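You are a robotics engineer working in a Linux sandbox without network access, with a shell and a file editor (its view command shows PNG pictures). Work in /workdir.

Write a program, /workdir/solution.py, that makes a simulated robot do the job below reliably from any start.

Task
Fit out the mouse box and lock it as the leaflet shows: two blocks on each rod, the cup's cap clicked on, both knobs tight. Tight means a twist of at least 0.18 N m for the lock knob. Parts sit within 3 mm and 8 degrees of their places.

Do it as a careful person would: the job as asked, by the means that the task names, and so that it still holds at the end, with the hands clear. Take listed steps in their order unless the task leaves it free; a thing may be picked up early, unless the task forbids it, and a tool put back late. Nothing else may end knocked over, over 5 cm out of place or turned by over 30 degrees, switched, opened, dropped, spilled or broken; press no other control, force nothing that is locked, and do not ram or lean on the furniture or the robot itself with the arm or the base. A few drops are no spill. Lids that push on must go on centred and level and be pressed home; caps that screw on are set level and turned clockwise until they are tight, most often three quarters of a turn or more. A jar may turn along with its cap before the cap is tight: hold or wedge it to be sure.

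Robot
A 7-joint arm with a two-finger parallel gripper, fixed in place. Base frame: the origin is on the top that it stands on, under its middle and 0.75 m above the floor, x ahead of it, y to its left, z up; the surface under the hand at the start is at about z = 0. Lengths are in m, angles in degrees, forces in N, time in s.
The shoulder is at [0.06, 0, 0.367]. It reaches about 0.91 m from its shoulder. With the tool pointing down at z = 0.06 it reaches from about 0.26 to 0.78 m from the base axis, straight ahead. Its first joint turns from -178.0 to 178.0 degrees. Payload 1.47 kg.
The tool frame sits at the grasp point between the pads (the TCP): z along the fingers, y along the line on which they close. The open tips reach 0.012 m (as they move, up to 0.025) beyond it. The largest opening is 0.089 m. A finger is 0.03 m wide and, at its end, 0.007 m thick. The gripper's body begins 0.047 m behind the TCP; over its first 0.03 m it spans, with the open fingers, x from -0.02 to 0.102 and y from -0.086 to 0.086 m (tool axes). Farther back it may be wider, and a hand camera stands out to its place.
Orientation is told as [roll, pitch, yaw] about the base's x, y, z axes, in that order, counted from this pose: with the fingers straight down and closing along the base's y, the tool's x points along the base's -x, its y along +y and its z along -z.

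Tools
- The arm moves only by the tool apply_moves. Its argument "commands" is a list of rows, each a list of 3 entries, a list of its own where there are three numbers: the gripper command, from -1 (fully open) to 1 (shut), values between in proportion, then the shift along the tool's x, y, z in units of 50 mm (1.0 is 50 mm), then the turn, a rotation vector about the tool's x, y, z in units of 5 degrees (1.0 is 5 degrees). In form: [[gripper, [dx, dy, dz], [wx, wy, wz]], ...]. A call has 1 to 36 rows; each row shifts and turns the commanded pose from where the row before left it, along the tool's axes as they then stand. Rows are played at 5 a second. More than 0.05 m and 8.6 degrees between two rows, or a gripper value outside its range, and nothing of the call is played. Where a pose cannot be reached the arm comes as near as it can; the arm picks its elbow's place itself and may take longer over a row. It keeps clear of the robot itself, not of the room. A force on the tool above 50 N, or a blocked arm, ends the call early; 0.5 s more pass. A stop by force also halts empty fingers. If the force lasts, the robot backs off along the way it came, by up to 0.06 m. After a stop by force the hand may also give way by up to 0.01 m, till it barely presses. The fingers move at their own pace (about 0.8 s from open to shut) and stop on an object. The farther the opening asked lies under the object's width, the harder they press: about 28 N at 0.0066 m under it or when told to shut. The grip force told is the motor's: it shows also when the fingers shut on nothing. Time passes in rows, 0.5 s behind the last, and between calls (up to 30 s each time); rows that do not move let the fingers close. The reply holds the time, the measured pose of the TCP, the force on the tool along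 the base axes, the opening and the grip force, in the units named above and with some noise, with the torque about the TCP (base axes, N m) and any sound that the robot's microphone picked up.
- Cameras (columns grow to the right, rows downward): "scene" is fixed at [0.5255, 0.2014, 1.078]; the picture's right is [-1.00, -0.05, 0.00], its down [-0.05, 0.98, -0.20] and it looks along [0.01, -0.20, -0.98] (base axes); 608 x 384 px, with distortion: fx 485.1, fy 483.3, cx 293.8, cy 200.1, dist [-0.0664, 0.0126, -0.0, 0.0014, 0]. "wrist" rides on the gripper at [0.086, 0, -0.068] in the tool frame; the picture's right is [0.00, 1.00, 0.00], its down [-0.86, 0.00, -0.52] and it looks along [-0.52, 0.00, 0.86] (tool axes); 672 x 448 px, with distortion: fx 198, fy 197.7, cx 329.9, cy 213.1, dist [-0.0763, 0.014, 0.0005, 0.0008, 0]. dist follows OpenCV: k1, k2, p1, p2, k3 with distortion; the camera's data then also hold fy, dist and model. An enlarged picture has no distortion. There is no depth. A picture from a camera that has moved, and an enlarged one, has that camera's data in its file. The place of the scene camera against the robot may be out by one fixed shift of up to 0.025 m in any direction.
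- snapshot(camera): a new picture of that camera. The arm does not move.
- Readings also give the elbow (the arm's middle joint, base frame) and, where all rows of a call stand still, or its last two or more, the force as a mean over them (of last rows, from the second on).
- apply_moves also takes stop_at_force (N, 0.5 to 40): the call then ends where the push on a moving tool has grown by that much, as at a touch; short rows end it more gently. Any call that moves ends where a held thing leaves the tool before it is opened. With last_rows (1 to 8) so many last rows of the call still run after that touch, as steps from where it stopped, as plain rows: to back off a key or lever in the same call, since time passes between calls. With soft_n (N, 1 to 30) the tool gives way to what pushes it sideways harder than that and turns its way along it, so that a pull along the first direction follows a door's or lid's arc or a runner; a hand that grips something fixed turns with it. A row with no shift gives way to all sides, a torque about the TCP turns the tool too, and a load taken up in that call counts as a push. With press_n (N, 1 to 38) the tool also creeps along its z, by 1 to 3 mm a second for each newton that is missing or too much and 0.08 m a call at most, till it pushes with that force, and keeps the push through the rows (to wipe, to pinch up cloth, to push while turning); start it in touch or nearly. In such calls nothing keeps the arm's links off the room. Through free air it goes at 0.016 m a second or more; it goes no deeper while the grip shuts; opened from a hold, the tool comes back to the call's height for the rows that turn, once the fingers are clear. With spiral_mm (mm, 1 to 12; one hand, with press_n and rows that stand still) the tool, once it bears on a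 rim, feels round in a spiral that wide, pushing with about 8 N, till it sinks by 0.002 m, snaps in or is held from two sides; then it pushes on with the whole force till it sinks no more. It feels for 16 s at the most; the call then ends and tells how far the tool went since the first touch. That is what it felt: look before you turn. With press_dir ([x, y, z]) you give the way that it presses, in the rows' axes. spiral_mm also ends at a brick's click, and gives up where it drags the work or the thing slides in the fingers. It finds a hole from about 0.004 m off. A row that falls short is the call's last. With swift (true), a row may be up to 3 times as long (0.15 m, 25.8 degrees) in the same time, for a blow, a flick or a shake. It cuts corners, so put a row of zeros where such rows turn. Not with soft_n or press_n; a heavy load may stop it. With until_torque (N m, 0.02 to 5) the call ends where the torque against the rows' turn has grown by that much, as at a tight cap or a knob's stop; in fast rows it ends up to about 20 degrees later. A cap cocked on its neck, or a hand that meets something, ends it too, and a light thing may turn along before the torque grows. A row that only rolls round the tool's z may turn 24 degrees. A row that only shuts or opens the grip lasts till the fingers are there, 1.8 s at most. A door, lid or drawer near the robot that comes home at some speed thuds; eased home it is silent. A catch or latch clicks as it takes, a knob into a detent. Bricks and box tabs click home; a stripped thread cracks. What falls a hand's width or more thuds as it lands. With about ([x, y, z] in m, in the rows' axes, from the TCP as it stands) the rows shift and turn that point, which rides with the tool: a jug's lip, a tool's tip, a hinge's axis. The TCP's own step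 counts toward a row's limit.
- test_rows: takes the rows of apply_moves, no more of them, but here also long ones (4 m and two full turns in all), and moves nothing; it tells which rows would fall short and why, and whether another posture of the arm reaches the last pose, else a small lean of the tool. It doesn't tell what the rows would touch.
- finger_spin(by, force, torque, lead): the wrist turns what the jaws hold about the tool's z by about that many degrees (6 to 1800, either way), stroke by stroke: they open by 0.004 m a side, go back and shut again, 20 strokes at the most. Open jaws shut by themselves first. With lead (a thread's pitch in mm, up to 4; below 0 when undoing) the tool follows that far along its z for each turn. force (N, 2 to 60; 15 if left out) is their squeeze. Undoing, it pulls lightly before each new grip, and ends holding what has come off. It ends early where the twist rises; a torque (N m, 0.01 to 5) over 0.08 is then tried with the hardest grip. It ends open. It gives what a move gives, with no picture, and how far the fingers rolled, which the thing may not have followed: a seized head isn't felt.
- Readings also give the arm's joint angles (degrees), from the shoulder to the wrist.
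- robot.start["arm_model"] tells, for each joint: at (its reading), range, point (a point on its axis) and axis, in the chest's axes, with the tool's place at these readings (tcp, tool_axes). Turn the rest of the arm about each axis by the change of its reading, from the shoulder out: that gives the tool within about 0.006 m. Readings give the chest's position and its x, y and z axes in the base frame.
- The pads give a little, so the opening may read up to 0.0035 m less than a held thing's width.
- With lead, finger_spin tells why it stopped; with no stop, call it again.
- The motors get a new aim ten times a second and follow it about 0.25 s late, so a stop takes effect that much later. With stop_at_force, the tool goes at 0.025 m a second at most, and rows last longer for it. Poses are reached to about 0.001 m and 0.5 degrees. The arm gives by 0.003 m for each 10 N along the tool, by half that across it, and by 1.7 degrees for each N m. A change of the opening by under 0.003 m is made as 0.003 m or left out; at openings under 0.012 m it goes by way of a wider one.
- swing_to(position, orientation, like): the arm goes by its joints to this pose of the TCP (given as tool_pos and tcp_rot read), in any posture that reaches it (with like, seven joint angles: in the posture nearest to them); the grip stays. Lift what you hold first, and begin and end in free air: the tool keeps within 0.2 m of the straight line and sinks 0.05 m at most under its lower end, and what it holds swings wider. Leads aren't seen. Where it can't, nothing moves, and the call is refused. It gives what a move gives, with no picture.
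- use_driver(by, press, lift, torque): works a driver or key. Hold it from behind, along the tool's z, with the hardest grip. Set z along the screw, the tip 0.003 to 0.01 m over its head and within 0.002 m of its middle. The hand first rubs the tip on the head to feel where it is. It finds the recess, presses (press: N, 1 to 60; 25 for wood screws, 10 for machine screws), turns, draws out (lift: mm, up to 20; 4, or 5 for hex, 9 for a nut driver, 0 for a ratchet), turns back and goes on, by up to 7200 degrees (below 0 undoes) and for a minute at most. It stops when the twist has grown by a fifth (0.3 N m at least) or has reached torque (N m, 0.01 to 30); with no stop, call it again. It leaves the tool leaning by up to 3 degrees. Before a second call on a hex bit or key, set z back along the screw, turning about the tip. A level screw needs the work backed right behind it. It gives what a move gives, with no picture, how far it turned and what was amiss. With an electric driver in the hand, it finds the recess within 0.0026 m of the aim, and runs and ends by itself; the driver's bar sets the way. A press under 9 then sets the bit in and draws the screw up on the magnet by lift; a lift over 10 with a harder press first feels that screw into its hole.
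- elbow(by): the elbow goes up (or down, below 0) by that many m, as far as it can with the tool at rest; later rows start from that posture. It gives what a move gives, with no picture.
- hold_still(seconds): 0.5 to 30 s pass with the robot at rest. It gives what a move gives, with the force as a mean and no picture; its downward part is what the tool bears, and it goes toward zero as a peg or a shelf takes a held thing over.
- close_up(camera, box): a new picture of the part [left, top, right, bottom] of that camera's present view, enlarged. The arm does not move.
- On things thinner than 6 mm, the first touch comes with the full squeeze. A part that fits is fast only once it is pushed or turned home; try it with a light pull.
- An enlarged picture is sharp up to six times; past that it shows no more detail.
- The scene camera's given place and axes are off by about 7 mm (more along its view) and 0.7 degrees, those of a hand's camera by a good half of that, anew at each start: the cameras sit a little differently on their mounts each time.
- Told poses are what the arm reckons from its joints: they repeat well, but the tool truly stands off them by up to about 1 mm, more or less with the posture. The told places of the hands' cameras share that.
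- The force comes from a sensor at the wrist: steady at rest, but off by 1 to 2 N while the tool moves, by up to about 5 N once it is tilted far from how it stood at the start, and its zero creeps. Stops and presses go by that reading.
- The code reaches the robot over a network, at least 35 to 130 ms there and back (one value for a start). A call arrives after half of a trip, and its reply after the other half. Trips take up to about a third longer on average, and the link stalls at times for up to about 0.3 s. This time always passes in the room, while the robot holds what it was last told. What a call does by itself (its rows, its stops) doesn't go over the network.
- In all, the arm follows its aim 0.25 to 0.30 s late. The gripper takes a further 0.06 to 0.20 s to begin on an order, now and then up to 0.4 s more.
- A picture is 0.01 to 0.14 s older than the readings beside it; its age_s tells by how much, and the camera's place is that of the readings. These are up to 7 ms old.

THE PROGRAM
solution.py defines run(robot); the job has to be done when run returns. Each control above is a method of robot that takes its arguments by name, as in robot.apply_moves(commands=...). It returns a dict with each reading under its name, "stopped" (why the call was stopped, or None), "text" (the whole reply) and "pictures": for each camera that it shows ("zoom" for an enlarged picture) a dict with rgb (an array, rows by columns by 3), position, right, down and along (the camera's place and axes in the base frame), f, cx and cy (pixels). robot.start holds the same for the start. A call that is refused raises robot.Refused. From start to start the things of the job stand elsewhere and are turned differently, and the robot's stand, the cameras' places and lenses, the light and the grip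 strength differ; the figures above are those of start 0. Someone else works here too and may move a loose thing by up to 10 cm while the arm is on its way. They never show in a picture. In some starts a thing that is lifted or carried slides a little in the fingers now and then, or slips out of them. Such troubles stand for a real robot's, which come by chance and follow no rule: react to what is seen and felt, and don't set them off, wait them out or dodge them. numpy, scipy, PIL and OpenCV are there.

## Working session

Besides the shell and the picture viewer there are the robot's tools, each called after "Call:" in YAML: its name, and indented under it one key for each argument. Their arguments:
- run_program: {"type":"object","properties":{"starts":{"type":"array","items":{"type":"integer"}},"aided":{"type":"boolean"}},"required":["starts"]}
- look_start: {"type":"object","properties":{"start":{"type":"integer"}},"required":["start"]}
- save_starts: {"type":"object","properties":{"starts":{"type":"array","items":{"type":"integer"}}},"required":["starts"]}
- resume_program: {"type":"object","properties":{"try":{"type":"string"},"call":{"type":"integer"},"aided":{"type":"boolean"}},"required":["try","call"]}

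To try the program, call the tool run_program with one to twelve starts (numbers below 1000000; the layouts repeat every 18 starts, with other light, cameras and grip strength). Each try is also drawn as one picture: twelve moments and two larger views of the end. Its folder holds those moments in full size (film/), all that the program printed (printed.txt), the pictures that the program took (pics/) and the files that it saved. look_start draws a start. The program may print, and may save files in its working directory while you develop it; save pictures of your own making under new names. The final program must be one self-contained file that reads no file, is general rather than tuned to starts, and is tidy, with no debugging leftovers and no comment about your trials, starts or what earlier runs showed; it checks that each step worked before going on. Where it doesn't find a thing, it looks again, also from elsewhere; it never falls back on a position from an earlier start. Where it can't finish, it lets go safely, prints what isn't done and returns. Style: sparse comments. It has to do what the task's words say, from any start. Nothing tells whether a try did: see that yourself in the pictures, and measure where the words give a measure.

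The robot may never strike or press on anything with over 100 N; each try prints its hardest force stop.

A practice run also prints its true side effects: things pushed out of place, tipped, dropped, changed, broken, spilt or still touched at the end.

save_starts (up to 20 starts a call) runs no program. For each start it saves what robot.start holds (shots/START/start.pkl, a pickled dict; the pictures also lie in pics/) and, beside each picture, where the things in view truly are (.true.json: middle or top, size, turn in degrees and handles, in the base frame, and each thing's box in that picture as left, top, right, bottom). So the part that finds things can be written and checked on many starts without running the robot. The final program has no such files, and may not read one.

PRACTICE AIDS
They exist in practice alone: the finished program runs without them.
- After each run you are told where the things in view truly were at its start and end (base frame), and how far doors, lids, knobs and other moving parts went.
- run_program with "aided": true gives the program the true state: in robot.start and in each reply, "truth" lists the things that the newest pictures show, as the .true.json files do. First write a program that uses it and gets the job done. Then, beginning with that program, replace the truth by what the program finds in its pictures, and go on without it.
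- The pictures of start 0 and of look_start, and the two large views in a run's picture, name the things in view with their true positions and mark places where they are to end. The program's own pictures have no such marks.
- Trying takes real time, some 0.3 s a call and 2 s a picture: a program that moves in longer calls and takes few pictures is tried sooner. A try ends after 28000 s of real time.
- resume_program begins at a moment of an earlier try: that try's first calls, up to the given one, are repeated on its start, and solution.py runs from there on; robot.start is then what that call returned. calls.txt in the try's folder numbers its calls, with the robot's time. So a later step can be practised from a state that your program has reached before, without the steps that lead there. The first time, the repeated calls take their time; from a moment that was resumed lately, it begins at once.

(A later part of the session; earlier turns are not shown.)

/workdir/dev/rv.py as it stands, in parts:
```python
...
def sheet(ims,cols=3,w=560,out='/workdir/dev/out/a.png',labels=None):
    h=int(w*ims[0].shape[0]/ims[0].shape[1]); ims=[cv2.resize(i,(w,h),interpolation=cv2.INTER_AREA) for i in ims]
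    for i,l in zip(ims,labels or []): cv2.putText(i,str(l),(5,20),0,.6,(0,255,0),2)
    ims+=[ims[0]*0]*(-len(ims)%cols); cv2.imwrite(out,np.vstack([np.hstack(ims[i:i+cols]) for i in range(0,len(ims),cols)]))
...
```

Call:
run_program:
  starts: [128,129,130,131,132,133,134,135,136,137,138,139]
  aided: false

```text
start 128: the program ran to its end; ended at 894 s after 419 calls; force stops 0; side effects: none; picture: runs/051_start128/film.png
truly, at the start (base frame, m): baffle middle [0.397, 0.419, 0.03], turned -135.0 degrees; bait rod middle [0.382, 0.085, 0.029], turned -135.0 degrees; bait block middle [0.326, 0.134, 0.013], turned 113.0 degrees; bait block middle [0.247, 0.141, 0.013], turned 81.0 degrees; baffle middle [0.31, 0.331, 0.03], turned -135.0 degrees; bait rod middle [0.343, 0.046, 0.029], turned -135.0 degrees; bait block middle [0.307, 0.074, 0.013], turned -157.0 degrees; bait block middle [0.273, 0.246, 0.013], turned 71.0 degrees; lure cup middle [0.304, 0.397, 0.018], turned -175.0 degrees; box lid middle [0.674, 0.463, 0.017], turned -48.0 degrees; lock knob middle [0.241, 0.021, 0.014], turned -91.0 degrees; lock knob middle [0.206, 0.062, 0.014], turned -3.0 degrees; vented cap middle [0.177, 0.184, 0.01], turned -135.0 degrees; mouse box middle [0.46, 0.269, 0.051], turned -135.0 degrees; mouse box kit board middle [0.428, 0.301, 0.01], turned -135.0 degrees
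truly, at the end (base frame, m): box lid middle [0.46, 0.269, 0.093], turned -135.0 degrees; lock knob middle [0.545, 0.354, 0.093], turned -130.0 degrees; lock knob middle [0.375, 0.184, 0.093], turned -33.0 degrees; mouse box middle [0.46, 0.269, 0.051], turned -135.0 degrees; mouse box kit board middle [0.428, 0.301, 0.01], turned -135.0 degrees; leaflet middle [0.456, -0.067, 0.133], turned -135.0 degrees; blue cold water paddle middle [0.741, 0.105, 0.2], turned to -0.0 degrees (shut 0.0, open 20.0); old toothbrush middle [0.156, -0.099, 0.008], turned -131.0 degrees; red hot water paddle middle [0.816, 0.175, 0.2], turned to -0.0 degrees (shut 0.0, open 20.0)
truly, parts that move: blue cold water paddle turns from 0 (shut) to 20 (open) degrees: -0 at the start, -0 to -0 on the way, -0 at the end; red hot water paddle turns from 0 (shut) to 20 (open) degrees: -0 at the start, -0 to -0 on the way, -0 at the end
The box is fitted out and locked.

start 129: the program ran to its end; ended at 869 s after 403 calls; force stops 0; side effects: none; picture: runs/051_start129/film.png
truly, at the start (base frame, m): baffle middle [0.433, 0.454, 0.03], turned -135.0 degrees; bait block middle [0.267, 0.27, 0.013], turned -78.0 degrees; bait block middle [0.329, 0.234, 0.013], turned 51.0 degrees; baffle middle [0.345, 0.366, 0.03], turned -135.0 degrees; bait rod middle [0.378, 0.081, 0.029], turned -135.0 degrees; bait block middle [0.347, 0.158, 0.013], turned -73.0 degrees; bait block middle [0.233, 0.314, 0.013], turned -62.0 degrees; lure cup middle [0.272, 0.361, 0.018], turned -27.0 degrees; box lid middle [0.65, 0.509, 0.017], turned -45.0 degrees; lock knob middle [0.304, 0.052, 0.014], turned -17.0 degrees; lock knob middle [0.253, 0.14, 0.014], turned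 91.0 degrees; vented cap middle [0.212, 0.219, 0.01], turned -135.0 degrees
truly, at the end (base frame, m): box lid middle [0.494, 0.304, 0.093], turned -135.0 degrees; lock knob middle [0.408, 0.219, 0.093], turned -29.0 degrees; lock knob middle [0.578, 0.388, 0.093], turned 10.0 degrees; mouse box middle [0.493, 0.304, 0.051], turned -135.0 degrees; mouse box kit board middle [0.463, 0.336, 0.01], turned -135.0 degrees; leaflet middle [0.491, -0.032, 0.133], turned -135.0 degrees; blue cold water paddle middle [0.776, 0.14, 0.2], turned to -0.0 degrees (shut 0.0, open 20.0); old toothbrush middle [0.191, -0.064, 0.008], turned -131.0 degrees; red hot water paddle middle [0.851, 0.21, 0.2], turned to -0.0 degrees (shut 0.0, open 20.0)
truly, parts that move: blue cold water paddle turns from 0 (shut) to 20 (open) degrees: -0 at the start, -0 to -0 on the way, -0 at the end; red hot water paddle turns from 0 (shut) to 20 (open) degrees: -0 at the start, -0 to -0 on the way, -0 at the end
The box is fitted out and locked.

start 130: the program ran to its end; ended at 879 s after 429 calls; force stops 0; side effects: none; picture: runs/051_start130/film.png
truly, at the start (base frame, m): baffle middle [0.433, 0.454, 0.03], turned -135.0 degrees; bait rod middle [0.417, 0.12, 0.029], turned -135.0 degrees; bait block middle [0.316, 0.193, 0.013], turned -140.0 degrees; bait block middle [0.414, 0.497, 0.013], turned -159.0 degrees; baffle middle [0.345, 0.366, 0.03], turned -135.0 degrees; bait rod middle [0.378, 0.081, 0.029], turned -135.0 degrees; bait block middle [0.35, 0.152, 0.013], turned 137.0 degrees; bait block middle [0.368, 0.438, 0.013], turned 107.0 degrees; lure cup middle [0.25, 0.313, 0.018], turned -135.0 degrees; box lid middle [0.65, 0.509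, 0.017], turned -45.0 degrees; lock knob middle [0.286, 0.045, 0.014], turned 78.0 degrees; lock knob middle [0.239, 0.122, 0.014], turned -135.0 degrees; vented cap middle [0.212, 0.219, 0.01], turned -135.0 degrees; mouse box kit board middle [0.463, 0.336, 0.01], turned -135.0 degrees; mouse box middle [0.495, 0.304, 0.051], turned -135.0 degrees
truly, at the end (base frame, m): box lid middle [0.496, 0.304, 0.093], turned -135.0 degrees; lock knob middle [0.58, 0.389, 0.093], turned 14.0 degrees; lock knob middle [0.41, 0.219, 0.093], turned -171.0 degrees; mouse box middle [0.495, 0.304, 0.051], turned -135.0 degrees; mouse box kit board middle [0.463, 0.336, 0.01], turned -135.0 degrees; leaflet middle [0.491, -0.032, 0.133], turned -135.0 degrees; blue cold water paddle middle [0.776, 0.14, 0.2], turned to -0.0 degrees (shut 0.0, open 20.0); old toothbrush middle [0.191, -0.064, 0.008], turned -131.0 degrees; red hot water paddle middle [0.851, 0.21, 0.2], turned to -0.0 degrees (shut 0.0, open 20.0)
truly, parts that move: blue cold water paddle turns from 0 (shut) to 20 (open) degrees: -0 at the start, -0 to -0 on the way, -0 at the end; red hot water paddle turns from 0 (shut) to 20 (open) degrees: -0 at the start, -0 to -0 on the way, -0 at the end; spray bottle trigger turns from 0 (shut) to 20 (open) degrees: -0 at the start, -0 to -0 on the way, -0 at the end
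the lid slipped out
The box is fitted out and locked.

start 131: the program ran to its end; ended at 908 s after 416 calls; force stops 0; side effects: none; picture: runs/051_start131/film.png
truly, at the start (base frame, m): baffle middle [0.433, 0.454, 0.03], turned -135.0 degrees; bait rod middle [0.417, 0.12, 0.029], turned -135.0 degrees; bait block middle [0.378, 0.186, 0.013], turned -9.0 degrees; bait block middle [0.234, 0.296, 0.013], turned 177.0 degrees; baffle middle [0.345, 0.366, 0.03], turned -135.0 degrees; bait rod middle [0.378, 0.081, 0.029], turned -135.0 degrees; bait block middle [0.327, 0.122, 0.013], turned -135.0 degrees; bait block middle [0.298, 0.17, 0.013], turned -77.0 degrees; lure cup middle [0.269, 0.254, 0.018], turned -115.0 degrees; box lid middle [0.678, 0.477, 0.017], turned -44.0 degrees; lock knob middle [0.269, 0.038, 0.014], turned -95.0 degrees; lock knob middle [0.239, 0.122, 0.014], turned -135.0 degrees; vented cap middle [0.222, 0.191, 0.01], turned -58.0 degrees; mouse box middle [0.495, 0.304, 0.051], turned -135.0 degrees; mouse box kit board middle [0.463, 0.336, 0.01], turned -135.0 degrees
truly, at the end (base frame, m): box lid middle [0.495, 0.304, 0.093], turned -135.0 degrees; lock knob middle [0.41, 0.219, 0.093], turned -114.0 degrees; lock knob middle [0.58, 0.389, 0.093], turned 124.0 degrees; mouse box middle [0.495, 0.304, 0.051], turned -135.0 degrees; mouse box kit board middle [0.463, 0.336, 0.01], turned -135.0 degrees; leaflet middle [0.491, -0.032, 0.133], turned -135.0 degrees; blue cold water paddle middle [0.776, 0.14, 0.2], turned to -0.0 degrees (shut 0.0, open 20.0); old toothbrush middle [0.191, -0.064, 0.008], turned -131.0 degrees; red hot water paddle middle [0.851, 0.21, 0.2], turned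 to -0.0 degrees (shut 0.0, open 20.0)
truly, parts that move: blue cold water paddle turns from 0 (shut) to 20 (open) degrees: -0 at the start, -0 to -0 on the way, -0 at the end; red hot water paddle turns from 0 (shut) to 20 (open) degrees: -0 at the start, -0 to -0 on the way, -0 at the end
the block slipped out
The box is fitted out and locked.

start 132: the program ran to its end; ended at 879 s after 412 calls; force stops 0; side effects: none; picture: runs/051_start132/film.png
truly, at the start (base frame, m): baffle middle [0.627, 0.015, 0.03], turned 180.0 degrees; bait rod middle [0.38, -0.21, 0.029], turned 180.0 degrees; bait block middle [0.38, -0.145, 0.013], turned 180.0 degrees; bait block middle [0.703, 0.024, 0.013], turned 13.0 degrees; baffle middle [0.503, 0.015, 0.03], turned 180.0 degrees; bait rod middle [0.325, -0.21, 0.029], turned 180.0 degrees; bait block middle [0.333, 0.069, 0.013], turned 19.0 degrees; bait block middle [0.318, -0.083, 0.013], turned 180.0 degrees; lure cup middle [0.544, 0.063, 0.018], turned 37.0 degrees; box lid middle [0.82, -0.1, 0.017], turned -90.0 degrees; lock knob middle [0.266, -0.169, 0.014], turned 124.0 degrees; lock knob middle [0.255, -0.083, 0.014], turned 180.0 degrees; vented cap middle [0.305, 0.005, 0.01], turned 180.0 degrees
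truly, at the end (base frame, m): box lid middle [0.565, -0.134, 0.093], turned 180.0 degrees; lock knob middle [0.685, -0.135, 0.093], turned 95.0 degrees; lock knob middle [0.445, -0.135, 0.093], turned 153.0 degrees; mouse box middle [0.565, -0.135, 0.051], turned 180.0 degrees; mouse box kit board middle [0.565, -0.09, 0.01], turned 180.0 degrees; leaflet middle [0.325, -0.37, 0.133], turned 180.0 degrees; blue cold water paddle middle [0.648, -0.45, 0.2], turned to -0.0 degrees (shut 0.0, open 20.0); old toothbrush middle [0.09, -0.18, 0.008], turned -176.0 degrees; red hot water paddle middle [0.75, -0.454, 0.2], turned to -0.0 degrees (shut 0.0, open 20.0)
truly, parts that move: blue cold water paddle turns from 0 (shut) to 20 (open) degrees: -0 at the start, -0 to -0 on the way, -0 at the end; red hot water paddle turns from 0 (shut) to 20 (open) degrees: -0 at the start, -0 to -0 on the way, -0 at the end
the cup was not between the fingers
The box is fitted out and locked.

start 133: the program ran to its end; ended at 872 s after 390 calls; force stops 0; side effects: none; picture: runs/051_start133/film.png
truly, at the start (base frame, m): baffle middle [0.627, 0.015, 0.03], turned 180.0 degrees; bait rod middle [0.38, -0.21, 0.029], turned 180.0 degrees; bait block middle [0.396, -0.083, 0.013], turned 129.0 degrees; bait block middle [0.478, -0.019, 0.013], turned 79.0 degrees; baffle middle [0.503, 0.015, 0.03], turned 180.0 degrees; bait rod middle [0.325, -0.21, 0.029], turned 180.0 degrees; bait block middle [0.318, -0.145, 0.013], turned 180.0 degrees; bait block middle [0.355, 0.028, 0.013], turned -128.0 degrees; lure cup middle [0.517, 0.056, 0.018], turned -52.0 degrees; box lid middle [0.82, -0.1, 0.017], turned -90.0 degrees; lock knob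 middle [0.25, -0.132, 0.014], turned -168.0 degrees; lock knob middle [0.255, -0.083, 0.014], turned 180.0 degrees; vented cap middle [0.295, -0.027, 0.01], turned -86.0 degrees; mouse box middle [0.565, -0.135, 0.051], turned 180.0 degrees; leaflet middle [0.325, -0.37, 0.133], turned 180.0 degrees; mouse box kit board middle [0.565, -0.09, 0.01], turned 180.0 degrees
truly, at the end (base frame, m): box lid middle [0.564, -0.135, 0.093], turned 180.0 degrees; lock knob middle [0.685, -0.135, 0.093], turned 150.0 degrees; lock knob middle [0.445, -0.135, 0.093], turned 151.0 degrees; mouse box middle [0.565, -0.135, 0.051], turned -180.0 degrees; mouse box kit board middle [0.565, -0.09, 0.01], turned 180.0 degrees; leaflet middle [0.325, -0.37, 0.133], turned 180.0 degrees; blue cold water paddle middle [0.648, -0.45, 0.2], turned to -0.0 degrees (shut 0.0, open 20.0); old toothbrush middle [0.09, -0.18, 0.008], turned -176.0 degrees; red hot water paddle middle [0.75, -0.454, 0.2], turned to -0.0 degrees (shut 0.0, open 20.0)
truly, parts that move: blue cold water paddle turns from 0 (shut) to 20 (open) degrees: -0 at the start, -0 to -0 on the way, -0 at the end; red hot water paddle turns from 0 (shut) to 20 (open) degrees: -0 at the start, -0 to -0 on the way, -0 at the end
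The box is fitted out and locked.

start 134: the program ran to its end; ended at 842 s after 397 calls; force stops 0; side effects: none; picture: runs/051_start134/film.png
truly, at the start (base frame, m): baffle middle [0.433, 0.454, 0.03], turned -135.0 degrees; bait rod middle [0.417, 0.12, 0.029], turned -135.0 degrees; bait block middle [0.208, 0.286, 0.013], turned 117.0 degrees; bait block middle [0.349, 0.186, 0.013], turned -21.0 degrees; baffle middle [0.345, 0.366, 0.03], turned -135.0 degrees; bait rod middle [0.378, 0.081, 0.029], turned -135.0 degrees; bait block middle [0.327, 0.122, 0.013], turned -135.0 degrees; bait block middle [0.269, 0.204, 0.013], turned -17.0 degrees; lure cup middle [0.26, 0.311, 0.018], turned -29.0 degrees; box lid middle [0.65, 0.509, 0.017], turned -45.0 degrees; lock knob middle [0.308, 0.069, 0.014], turned -102.0 degrees; lock knob middle [0.26, 0.109, 0.014], turned 122.0 degrees; vented cap middle [0.212, 0.219, 0.01], turned -135.0 degrees
truly, at the end (base frame, m): box lid middle [0.494, 0.305, 0.093], turned -135.0 degrees; lock knob middle [0.58, 0.389, 0.093], turned -159.0 degrees; lock knob middle [0.409, 0.22, 0.093], turned 54.0 degrees; mouse box middle [0.495, 0.304, 0.051], turned -135.0 degrees; mouse box kit board middle [0.463, 0.336, 0.01], turned -135.0 degrees; leaflet middle [0.491, -0.032, 0.133], turned -135.0 degrees; blue cold water paddle middle [0.776, 0.14, 0.2], turned to -0.0 degrees (shut 0.0, open 20.0); old toothbrush middle [0.191, -0.064, 0.008], turned -131.0 degrees; red hot water paddle middle [0.851, 0.21, 0.2], turned to -0.0 degrees (shut 0.0, open 20.0)
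truly, parts that move: blue cold water paddle turns from 0 (shut) to 20 (open) degrees: -0 at the start, -0 to -0 on the way, -0 at the end; red hot water paddle turns from 0 (shut) to 20 (open) degrees: -0 at the start, -0 to -0 on the way, -0 at the end; spray bottle trigger turns from 0 (shut) to 20 (open) degrees: -0 at the start, -0 to -0 on the way, -0 at the end
The box is fitted out and locked.

start 135: the program ran to its end; ended at 878 s after 396 calls; force stops 0; side effects: none; picture: runs/051_start135/film.png
truly, at the start (base frame, m): baffle middle [0.433, 0.454, 0.03], turned -135.0 degrees; bait rod middle [0.417, 0.12, 0.029], turned -135.0 degrees; bait block middle [0.387, 0.159, 0.013], turned -127.0 degrees; bait block middle [0.223, 0.31, 0.013], turned 39.0 degrees; baffle middle [0.345, 0.366, 0.03], turned -135.0 degrees; bait block middle [0.322, 0.132, 0.013], turned -168.0 degrees; bait block middle [0.284, 0.166, 0.013], turned -135.0 degrees; lure cup middle [0.284, 0.245, 0.018], turned 138.0 degrees; box lid middle [0.662, 0.546, 0.017], turned -50.0 degrees; lock knob middle [0.281, 0.042, 0.014], turned -37.0 degrees; lock knob middle [0.239, 0.122, 0.014], turned -135.0 degrees; vented cap middle [0.212, 0.219, 0.01], turned -135.0 degrees; leaflet middle [0.491, -0.032, 0.133], turned -135.0 degrees; blue cold water paddle middle [0.776, 0.14, 0.2], turned to -0.0 degrees (shut 0.0, open 20.0); mouse box middle [0.495, 0.304, 0.051], turned -135.0 degrees; mouse box kit board middle [0.463, 0.336, 0.01], turned -135.0 degrees
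truly, at the end (base frame, m): box lid middle [0.495, 0.305, 0.093], turned -135.0 degrees; lock knob middle [0.58, 0.389, 0.093], turned -98.0 degrees; lock knob middle [0.41, 0.22, 0.093], turned -167.0 degrees; mouse box middle [0.495, 0.305, 0.051], turned -135.0 degrees; mouse box kit board middle [0.463, 0.336, 0.01], turned -135.0 degrees; leaflet middle [0.491, -0.032, 0.133], turned -135.0 degrees; blue cold water paddle middle [0.776, 0.14, 0.2], turned to -0.0 degrees (shut 0.0, open 20.0); old toothbrush middle [0.191, -0.064, 0.008], turned -131.0 degrees; red hot water paddle middle [0.851, 0.21, 0.2], turned to -0.0 degrees (shut 0.0, open 20.0)
truly, parts that move: blue cold water paddle turns from 0 (shut) to 20 (open) degrees: -0 at the start, -0 to -0 on the way, -0 at the end; red hot water paddle turns from 0 (shut) to 20 (open) degrees: -0 at the start, -0 to -0 on the way, -0 at the end; spray bottle trigger turns from 0 (shut) to 20 (open) degrees: -0 at the start, -0 to -0 on the way, -0 at the end
The box is fitted out and locked.

start 136: the program ran to its end; ended at 911 s after 443 calls; force stops 0; side effects: none; picture: runs/051_start136/film.png
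truly, at the start (base frame, m): baffle middle [0.433, 0.454, 0.03], turned -135.0 degrees; bait rod middle [0.417, 0.12, 0.029], turned -135.0 degrees; bait block middle [0.368, 0.435, 0.013], turned -148.0 degrees; bait block middle [0.267, 0.363, 0.013], turned 92.0 degrees; baffle middle [0.345, 0.366, 0.03], turned -135.0 degrees; bait rod middle [0.378, 0.081, 0.029], turned -135.0 degrees; bait block middle [0.293, 0.158, 0.013], turned -171.0 degrees; bait block middle [0.245, 0.307, 0.013], turned -82.0 degrees; lure cup middle [0.285, 0.248, 0.018], turned 144.0 degrees; box lid middle [0.67, 0.538, 0.017], turned -40.0 degrees; lock knob middle [0.273, 0.067, 0.014], turned -58.0 degrees; lock knob middle [0.239, 0.122, 0.014], turned -135.0 degrees; vented cap middle [0.237, 0.2, 0.01], turned 5.0 degrees; leaflet middle [0.491, -0.032, 0.133], turned -135.0 degrees; blue cold water paddle middle [0.776, 0.14, 0.2], turned to -0.0 degrees (shut 0.0, open 20.0); grey and yellow cloth middle [0.704, -0.105, 0.011], its own corners [[0.694, 0.0, 0.003], [0.664, 0.039, 0.006], [0.762, -0.015, 0.003], [0.663, -0.019, 0.008]], 32% lying open
truly, at the end (base frame, m): box lid middle [0.495, 0.305, 0.093], turned -135.0 degrees; lock knob middle [0.41, 0.219, 0.093], turned -88.0 degrees; lock knob middle [0.58, 0.389, 0.093], turned 122.0 degrees; mouse box middle [0.495, 0.304, 0.051], turned -135.0 degrees; mouse box kit board middle [0.463, 0.336, 0.01], turned -135.0 degrees; leaflet middle [0.491, -0.032, 0.133], turned -135.0 degrees; blue cold water paddle middle [0.776, 0.14, 0.2], turned to -0.0 degrees (shut 0.0, open 20.0); old toothbrush middle [0.191, -0.064, 0.008], turned -131.0 degrees; red hot water paddle middle [0.851, 0.21, 0.2], turned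 to -0.0 degrees (shut 0.0, open 20.0)
truly, parts that move: blue cold water paddle turns from 0 (shut) to 20 (open) degrees: -0 at the start, -0 to -0 on the way, -0 at the end; spray bottle trigger turns from 0 (shut) to 20 (open) degrees: -0 at the start, -0 to -0 on the way, -0 at the end; red hot water paddle turns from 0 (shut) to 20 (open) degrees: -0 at the start, -0 to -0 on the way, -0 at the end
the block was not between the fingers
the knob slipped out
The box is fitted out and locked.

start 137: the program ran to its end; ended at 894 s after 407 calls; force stops 0; side effects: none; picture: runs/051_start137/film.png
truly, at the start (base frame, m): baffle middle [0.433, 0.454, 0.03], turned -135.0 degrees; bait rod middle [0.417, 0.12, 0.029], turned -135.0 degrees; bait block middle [0.311, 0.296, 0.013], turned 129.0 degrees; bait block middle [0.257, 0.263, 0.013], turned 134.0 degrees; baffle middle [0.345, 0.366, 0.03], turned -135.0 degrees; bait rod middle [0.378, 0.081, 0.029], turned -135.0 degrees; bait block middle [0.289, 0.226, 0.013], turned 77.0 degrees; bait block middle [0.316, 0.145, 0.013], turned -50.0 degrees; lure cup middle [0.353, 0.436, 0.018], turned 119.0 degrees; box lid middle [0.65, 0.509, 0.017], turned -45.0 degrees; lock knob middle [0.316, 0.076, 0.014], turned -47.0 degrees; lock knob middle [0.21, 0.083, 0.012], turned 159.0 degrees; vented cap middle [0.223, 0.201, 0.01], turned -56.0 degrees; mouse box middle [0.495, 0.304, 0.051], turned -135.0 degrees; mouse box kit board middle [0.463, 0.336, 0.01], turned -135.0 degrees; leaflet middle [0.491, -0.032, 0.133], turned -135.0 degrees
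truly, at the end (base frame, m): box lid middle [0.495, 0.303, 0.093], turned -135.0 degrees; lock knob middle [0.58, 0.389, 0.093], turned -90.0 degrees; lock knob middle [0.41, 0.219, 0.093], turned -153.0 degrees; mouse box middle [0.495, 0.304, 0.051], turned -135.0 degrees; mouse box kit board middle [0.463, 0.336, 0.01], turned -135.0 degrees; leaflet middle [0.491, -0.032, 0.133], turned -135.0 degrees; blue cold water paddle middle [0.776, 0.14, 0.2], turned to -0.0 degrees (shut 0.0, open 20.0); old toothbrush middle [0.191, -0.064, 0.008], turned -131.0 degrees; red hot water paddle middle [0.851, 0.21, 0.2], turned to -0.0 degrees (shut 0.0, open 20.0)
truly, parts that move: blue cold water paddle turns from 0 (shut) to 20 (open) degrees: -0 at the start, -0 to -0 on the way, -0 at the end; red hot water paddle turns from 0 (shut) to 20 (open) degrees: -0 at the start, -0 to -0 on the way, -0 at the end; spray bottle trigger turns from 0 (shut) to 20 (open) degrees: -0 at the start, -0 to -0 on the way, -0 at the end
no knob is in sight
The box is fitted out and locked.

start 138: the program ran to its end; ended at 872 s after 411 calls; force stops 0; side effects: none; picture: runs/051_start138/film.png
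truly, at the start (base frame, m): baffle middle [0.397, 0.419, 0.03], turned -135.0 degrees; bait rod middle [0.382, 0.085, 0.029], turned -135.0 degrees; bait block middle [0.332, 0.397, 0.013], turned -24.0 degrees; bait block middle [0.301, 0.255, 0.013], turned -43.0 degrees; baffle middle [0.31, 0.331, 0.03], turned -135.0 degrees; bait rod middle [0.343, 0.046, 0.029], turned -135.0 degrees; bait block middle [0.236, 0.177, 0.013], turned 39.0 degrees; bait block middle [0.348, 0.132, 0.013], turned 33.0 degrees; lure cup middle [0.204, 0.277, 0.018], turned -90.0 degrees; box lid middle [0.615, 0.474, 0.017], turned -45.0 degrees; lock knob middle [0.299, 0.057, 0.014], turned -125.0 degrees; lock knob middle [0.269, 0.098, 0.014], turned 74.0 degrees; vented cap middle [0.234, 0.03, 0.01], turned 68.0 degrees; mouse box middle [0.46, 0.269, 0.051], turned -135.0 degrees; mouse box kit board middle [0.428, 0.301, 0.01], turned -135.0 degrees; blue cold water paddle middle [0.741, 0.105, 0.2], turned to -0.0 degrees (shut 0.0, open 20.0)
truly, at the end (base frame, m): box lid middle [0.459, 0.269, 0.093], turned -135.0 degrees; lock knob middle [0.544, 0.354, 0.093], turned -127.0 degrees; lock knob middle [0.375, 0.184, 0.093], turned 48.0 degrees; mouse box middle [0.46, 0.269, 0.051], turned -135.0 degrees; mouse box kit board middle [0.428, 0.301, 0.01], turned -135.0 degrees; leaflet middle [0.456, -0.067, 0.133], turned -135.0 degrees; blue cold water paddle middle [0.741, 0.105, 0.2], turned to -0.0 degrees (shut 0.0, open 20.0); old toothbrush middle [0.156, -0.099, 0.008], turned -131.0 degrees; red hot water paddle middle [0.816, 0.175, 0.2], turned to -0.0 degrees (shut 0.0, open 20.0)
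truly, parts that move: blue cold water paddle turns from 0 (shut) to 20 (open) degrees: -0 at the start, -0 to -0 on the way, -0 at the end; red hot water paddle turns from 0 (shut) to 20 (open) degrees: -0 at the start, -0 to -0 on the way, -0 at the end
the lid was not between the fingers
The box is fitted out and locked.

start 139: the program ran to its end; ended at 916 s after 440 calls; force stops 0; side effects: none; picture: runs/051_start139/film.png
truly, at the start (base frame, m): baffle middle [0.397, 0.419, 0.03], turned -135.0 degrees; bait rod middle [0.382, 0.085, 0.029], turned -135.0 degrees; bait block middle [0.31, 0.117, 0.013], turned -152.0 degrees; bait block middle [0.175, 0.26, 0.013], turned 1.0 degrees; baffle middle [0.31, 0.331, 0.03], turned -135.0 degrees; bait rod middle [0.343, 0.046, 0.029], turned -135.0 degrees; bait block middle [0.296, 0.17, 0.013], turned -136.0 degrees; bait block middle [0.28, 0.361, 0.013], turned -167.0 degrees; lure cup middle [0.255, 0.204, 0.018], turned -9.0 degrees; box lid middle [0.615, 0.474, 0.017], turned -45.0 degrees; lock knob middle [0.26, 0.103, 0.014], turned -43.0 degrees; lock knob middle [0.189, 0.069, 0.014], turned -72.0 degrees; vented cap middle [0.203, 0.161, 0.01], turned -155.0 degrees; mouse box kit board middle [0.428, 0.301, 0.01], turned -135.0 degrees; mouse box middle [0.46, 0.269, 0.051], turned -135.0 degrees
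truly, at the end (base frame, m): box lid middle [0.46, 0.268, 0.093], turned -135.0 degrees; lock knob middle [0.545, 0.354, 0.093], turned 15.0 degrees; lock knob middle [0.375, 0.184, 0.093], turned -91.0 degrees; mouse box middle [0.46, 0.269, 0.051], turned -135.0 degrees; mouse box kit board middle [0.428, 0.301, 0.01], turned -135.0 degrees; leaflet middle [0.456, -0.067, 0.133], turned -135.0 degrees; blue cold water paddle middle [0.741, 0.105, 0.2], turned to -0.0 degrees (shut 0.0, open 20.0); old toothbrush middle [0.156, -0.099, 0.008], turned -131.0 degrees; red hot water paddle middle [0.816, 0.175, 0.2], turned to -0.0 degrees (shut 0.0, open 20.0)
truly, parts that move: blue cold water paddle turns from 0 (shut) to 20 (open) degrees: -0 at the start, -0 to -0 on the way, -0 at the end; red hot water paddle turns from 0 (shut) to 20 (open) degrees: -0 at the start, -0 to -0 on the way, -0 at the end
the rod slipped out
the knob slipped out
The box is fitted out and locked.
```

```bash
cd /workdir; cat dev/inside.py; python dev/inside.py 051; cmp solution.py dev/solution_051.py && cmp solution.py runs/051_start128/solution.py && echo same
```

```text
import sys,glob,json,cv2,numpy as np
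sys.path.insert(0,'/workdir/dev')
from rv import sheet
ims=[];lb=[]
for d in sorted(glob.glob('/workdir/runs/%s_start*'%sys.argv[1]),key=lambda d:int(d.split('start')[-1])):
    fs=sorted(glob.glob(d+'/pics/*_zoom.png'),key=lambda f:int(f.split('/')[-1].split('_')[0]))
    last=None
    for f in fs:
        im=cv2.imread(f); hsv=cv2.cvtColor(im,cv2.COLOR_BGR2HSV); h,s,v=[hsv[...,i].astype(int) for i in range(3)]
        teal=((abs(h-85)<12)&(s>70)&(v>40)).mean(); red=(((h<6)|(h>168))&(s>100)&(v>60)).mean(); org=((abs(h-13)<6)&(s>110)&(v>50)).mean()
        j=json.load(open(f[:-4]+'.json'))
        if teal>0.012 and red>0.008 and org>0.003 and j['position'][2]>0.23 and j['along'][2]<-0.93: last=f
    im=cv2.imread(last); ims.append((255*(im/255.)**.7).astype(np.uint8)); lb.append(d.split('start')[-1]+'/'+last.split('/')[-1][:3])
sheet(ims,4,480,labels=lb); print(lb)
['128/351', '129/322', '130/339', '131/357', '132/349', '133/328', '134/331', '135/330', '136/355', '137/333', '138/325', '139/351']
same
```

View /workdir/dev/out/a.png

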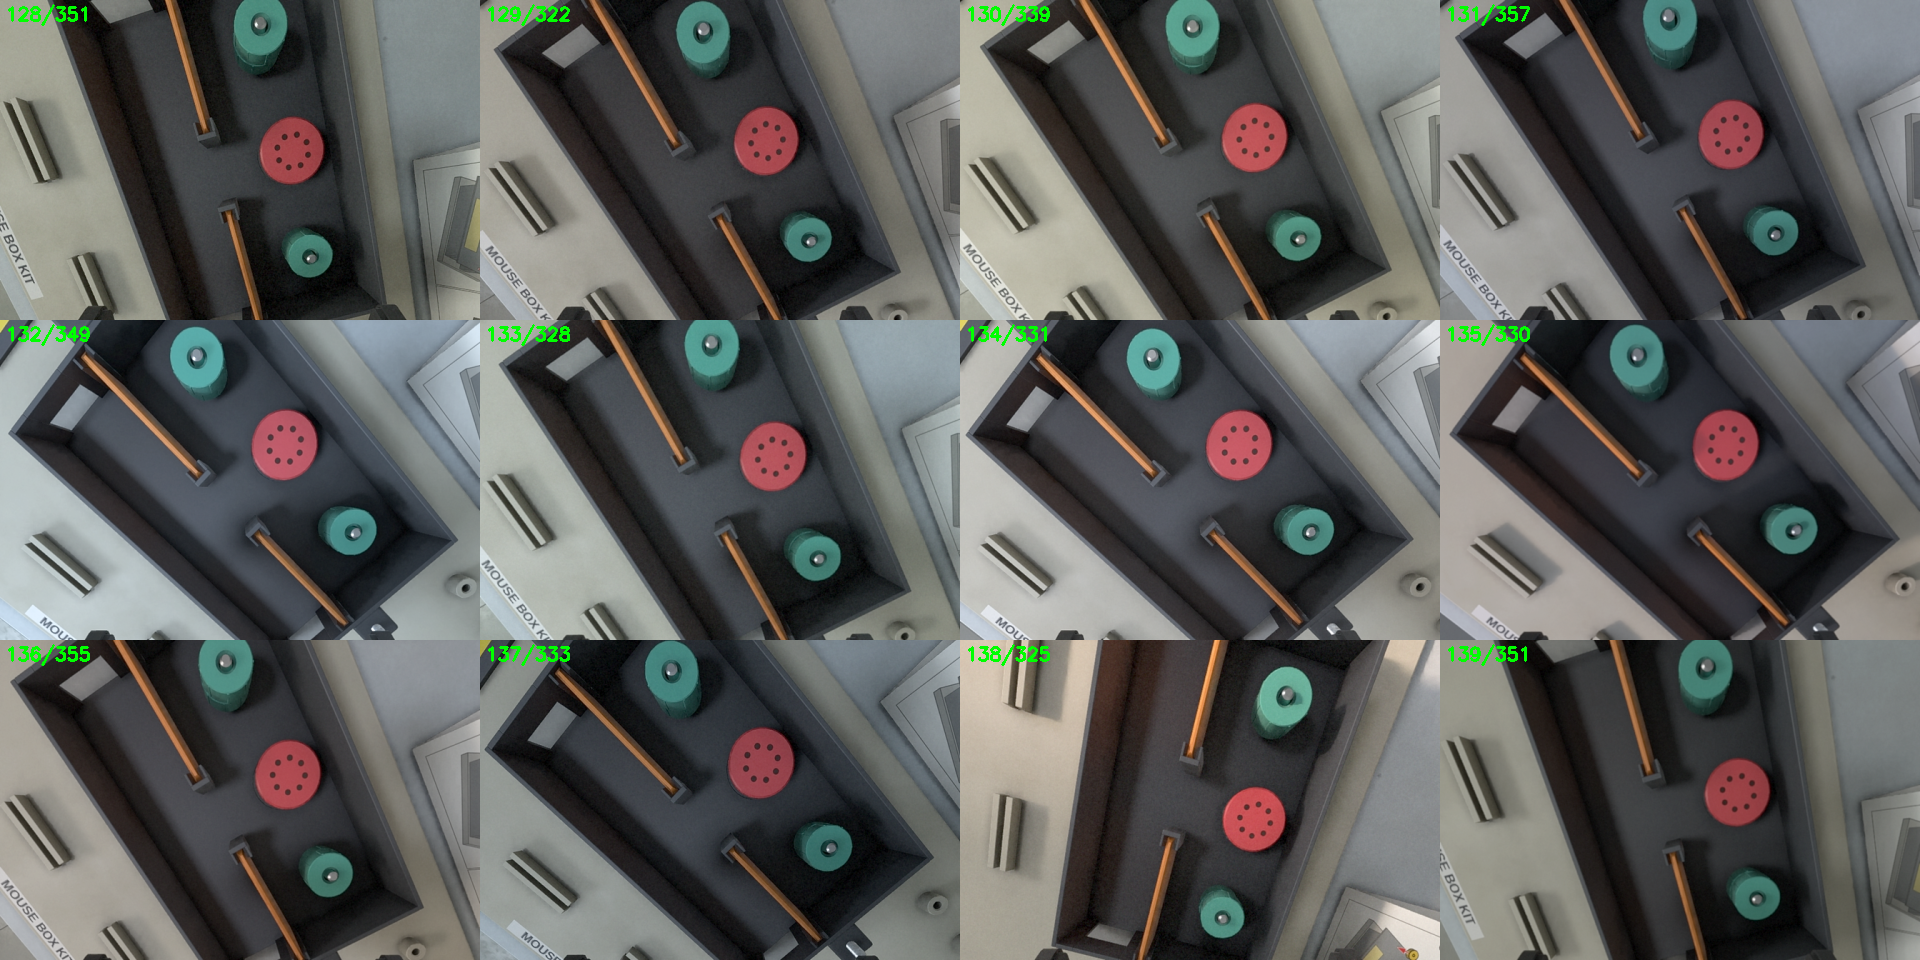

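```bash
cd /workdir; python - <<'E'
import sys,glob,cv2
sys.path.insert(0,'dev')
from rv import sheet
ds=sorted(glob.glob('runs/051_start*')); ims=[]
for d in ds:
    im=cv2.imread(sorted(glob.glob(d+'/film/*.png'))[-1]); ims.append((255*(im/255.)**.7).astype('uint8'))
sheet(ims,4,480,labels=[d[-3:] for d in ds])
E
grep -n "#" solution.py | grep -v -- "-----" | cut -c1-170; echo; grep -niE "open\(|pickle|truth|debug|trial[s]? run|start [0-9]" solution.py; grep -n "print(" solution.py; wc -l solution.py; cat runs/051_start*/printed.txt | sort | uniq -c
```

```text
187:    sure: float = 0.5  # the share of its edges that must match
188:    rests: tuple = (0, 90)  # the tilts at which it rests on level ground
256:    if h > 3 * r:  # a slender thing's sides must not run on past its ends
335:    headings: tuple = (0,)  # the turns about the vertical that will do as well
416:FINGER = np.array([  # half width, inner and outer face from the pad, start and end behind the tip
444:    # the corners of the fingertips are rounded
639:    if body.kind is BLOCK and len(points):  # no edge shows against another block
671:    if body.kind is KNOB:  # it may lie on the label, which has its colour
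675:    if body.kind is ROD and body.tilt > 30 and body.at[2] < FLOOR:  # on the board it differs more in hue than in brightness
851:    if body.kind is ROD and (body.tilt > 10 or foot[2] > 0.025):  # rims and ledges look like a rod but would not hold one
1027:            if kind is LID:  # its long edges match even where it is far out along them
1391:    if kind is ROD:  # a fingertip on top of it often slips
1412:SIGHT = turn(-16 * EY) @ UP  # the line of sight, in the tool frame, that the open fingers leave most room around
1414:DEAREST = 28  # the highest cost of a carry
1415:FOUND = 0.5  # the least quality of a part that is found again
1416:SNUG, TIGHT = 0.23, 0.33  # N m: the twist that has to be felt on a knob, and that of the last nip
1417:UPRIGHT, SIDEWAYS, UPSIDE_DOWN = (3, 0, 0), (11, 90, 90), (16, 180, 180)  # a detour's cost, the tilt when let go and when at rest
1461:    # ---- what is known
1509:    # ---- moving and looking
1519:        tall = (BAFFLE, ROD, CUP)  # one that has not been found may stand anywhere
1562:    # ---- finding things
1758:    # ---- planning a carry
1825:    # ---- handling
1866:            screened = kind is ROD and part.tilt < 3  # the fingers hide most of it, and its holder has its colour
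1894:        thin = self.width < 0.01  # then its size does not tell its distance
1979:        if seat.kind is ROD and 0.002 < abs(early) < 0.012:  # the height of the touch tells how far it is from the camera
2022:            self.confirm(below[0], below[0].pose)  # the block may have fallen for want of its rod

2112:            print(trouble)
2122:            print(trouble)
2161:    print('Not done: ' + ', '.join(left) if left else 'The box is fitted out and locked.')
2161 solution.py
     12 The box is fitted out and locked.
      1 no knob is in sight
      1 the block slipped out
      1 the block was not between the fingers
      1 the cup was not between the fingers
      2 the knob slipped out
      1 the lid slipped out
      1 the lid was not between the fingers
      1 the rod slipped out
```

View /workdir/dev/out/a.png

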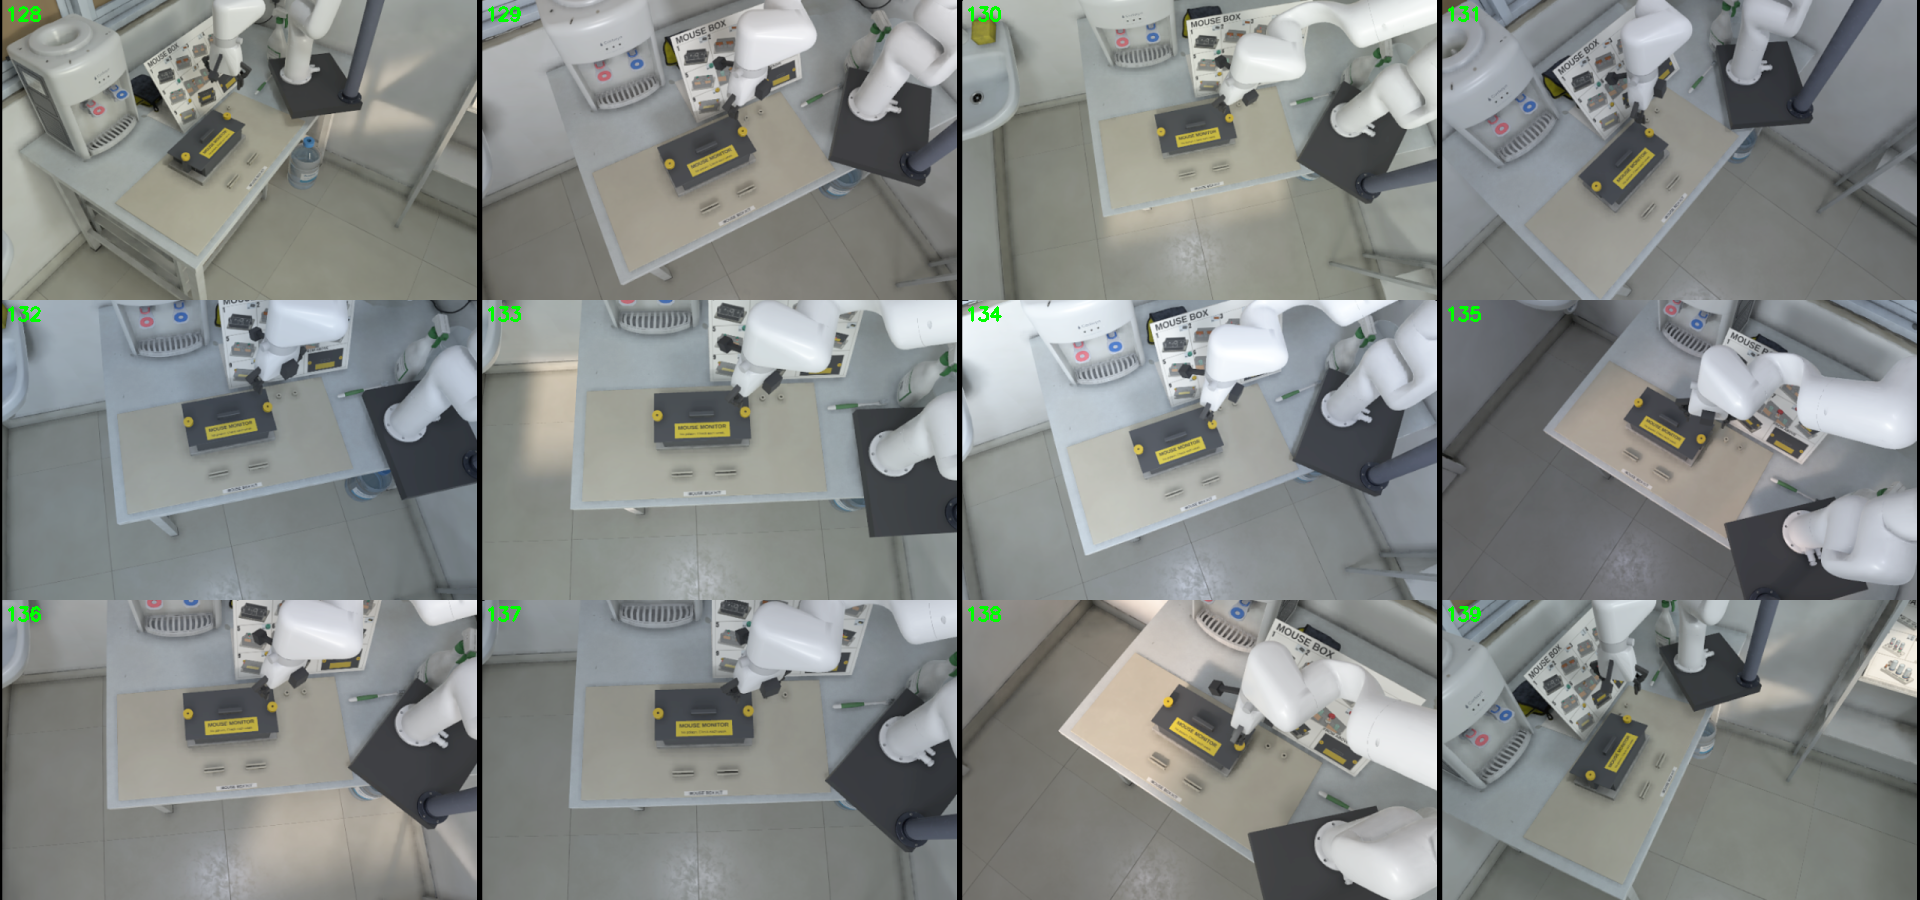

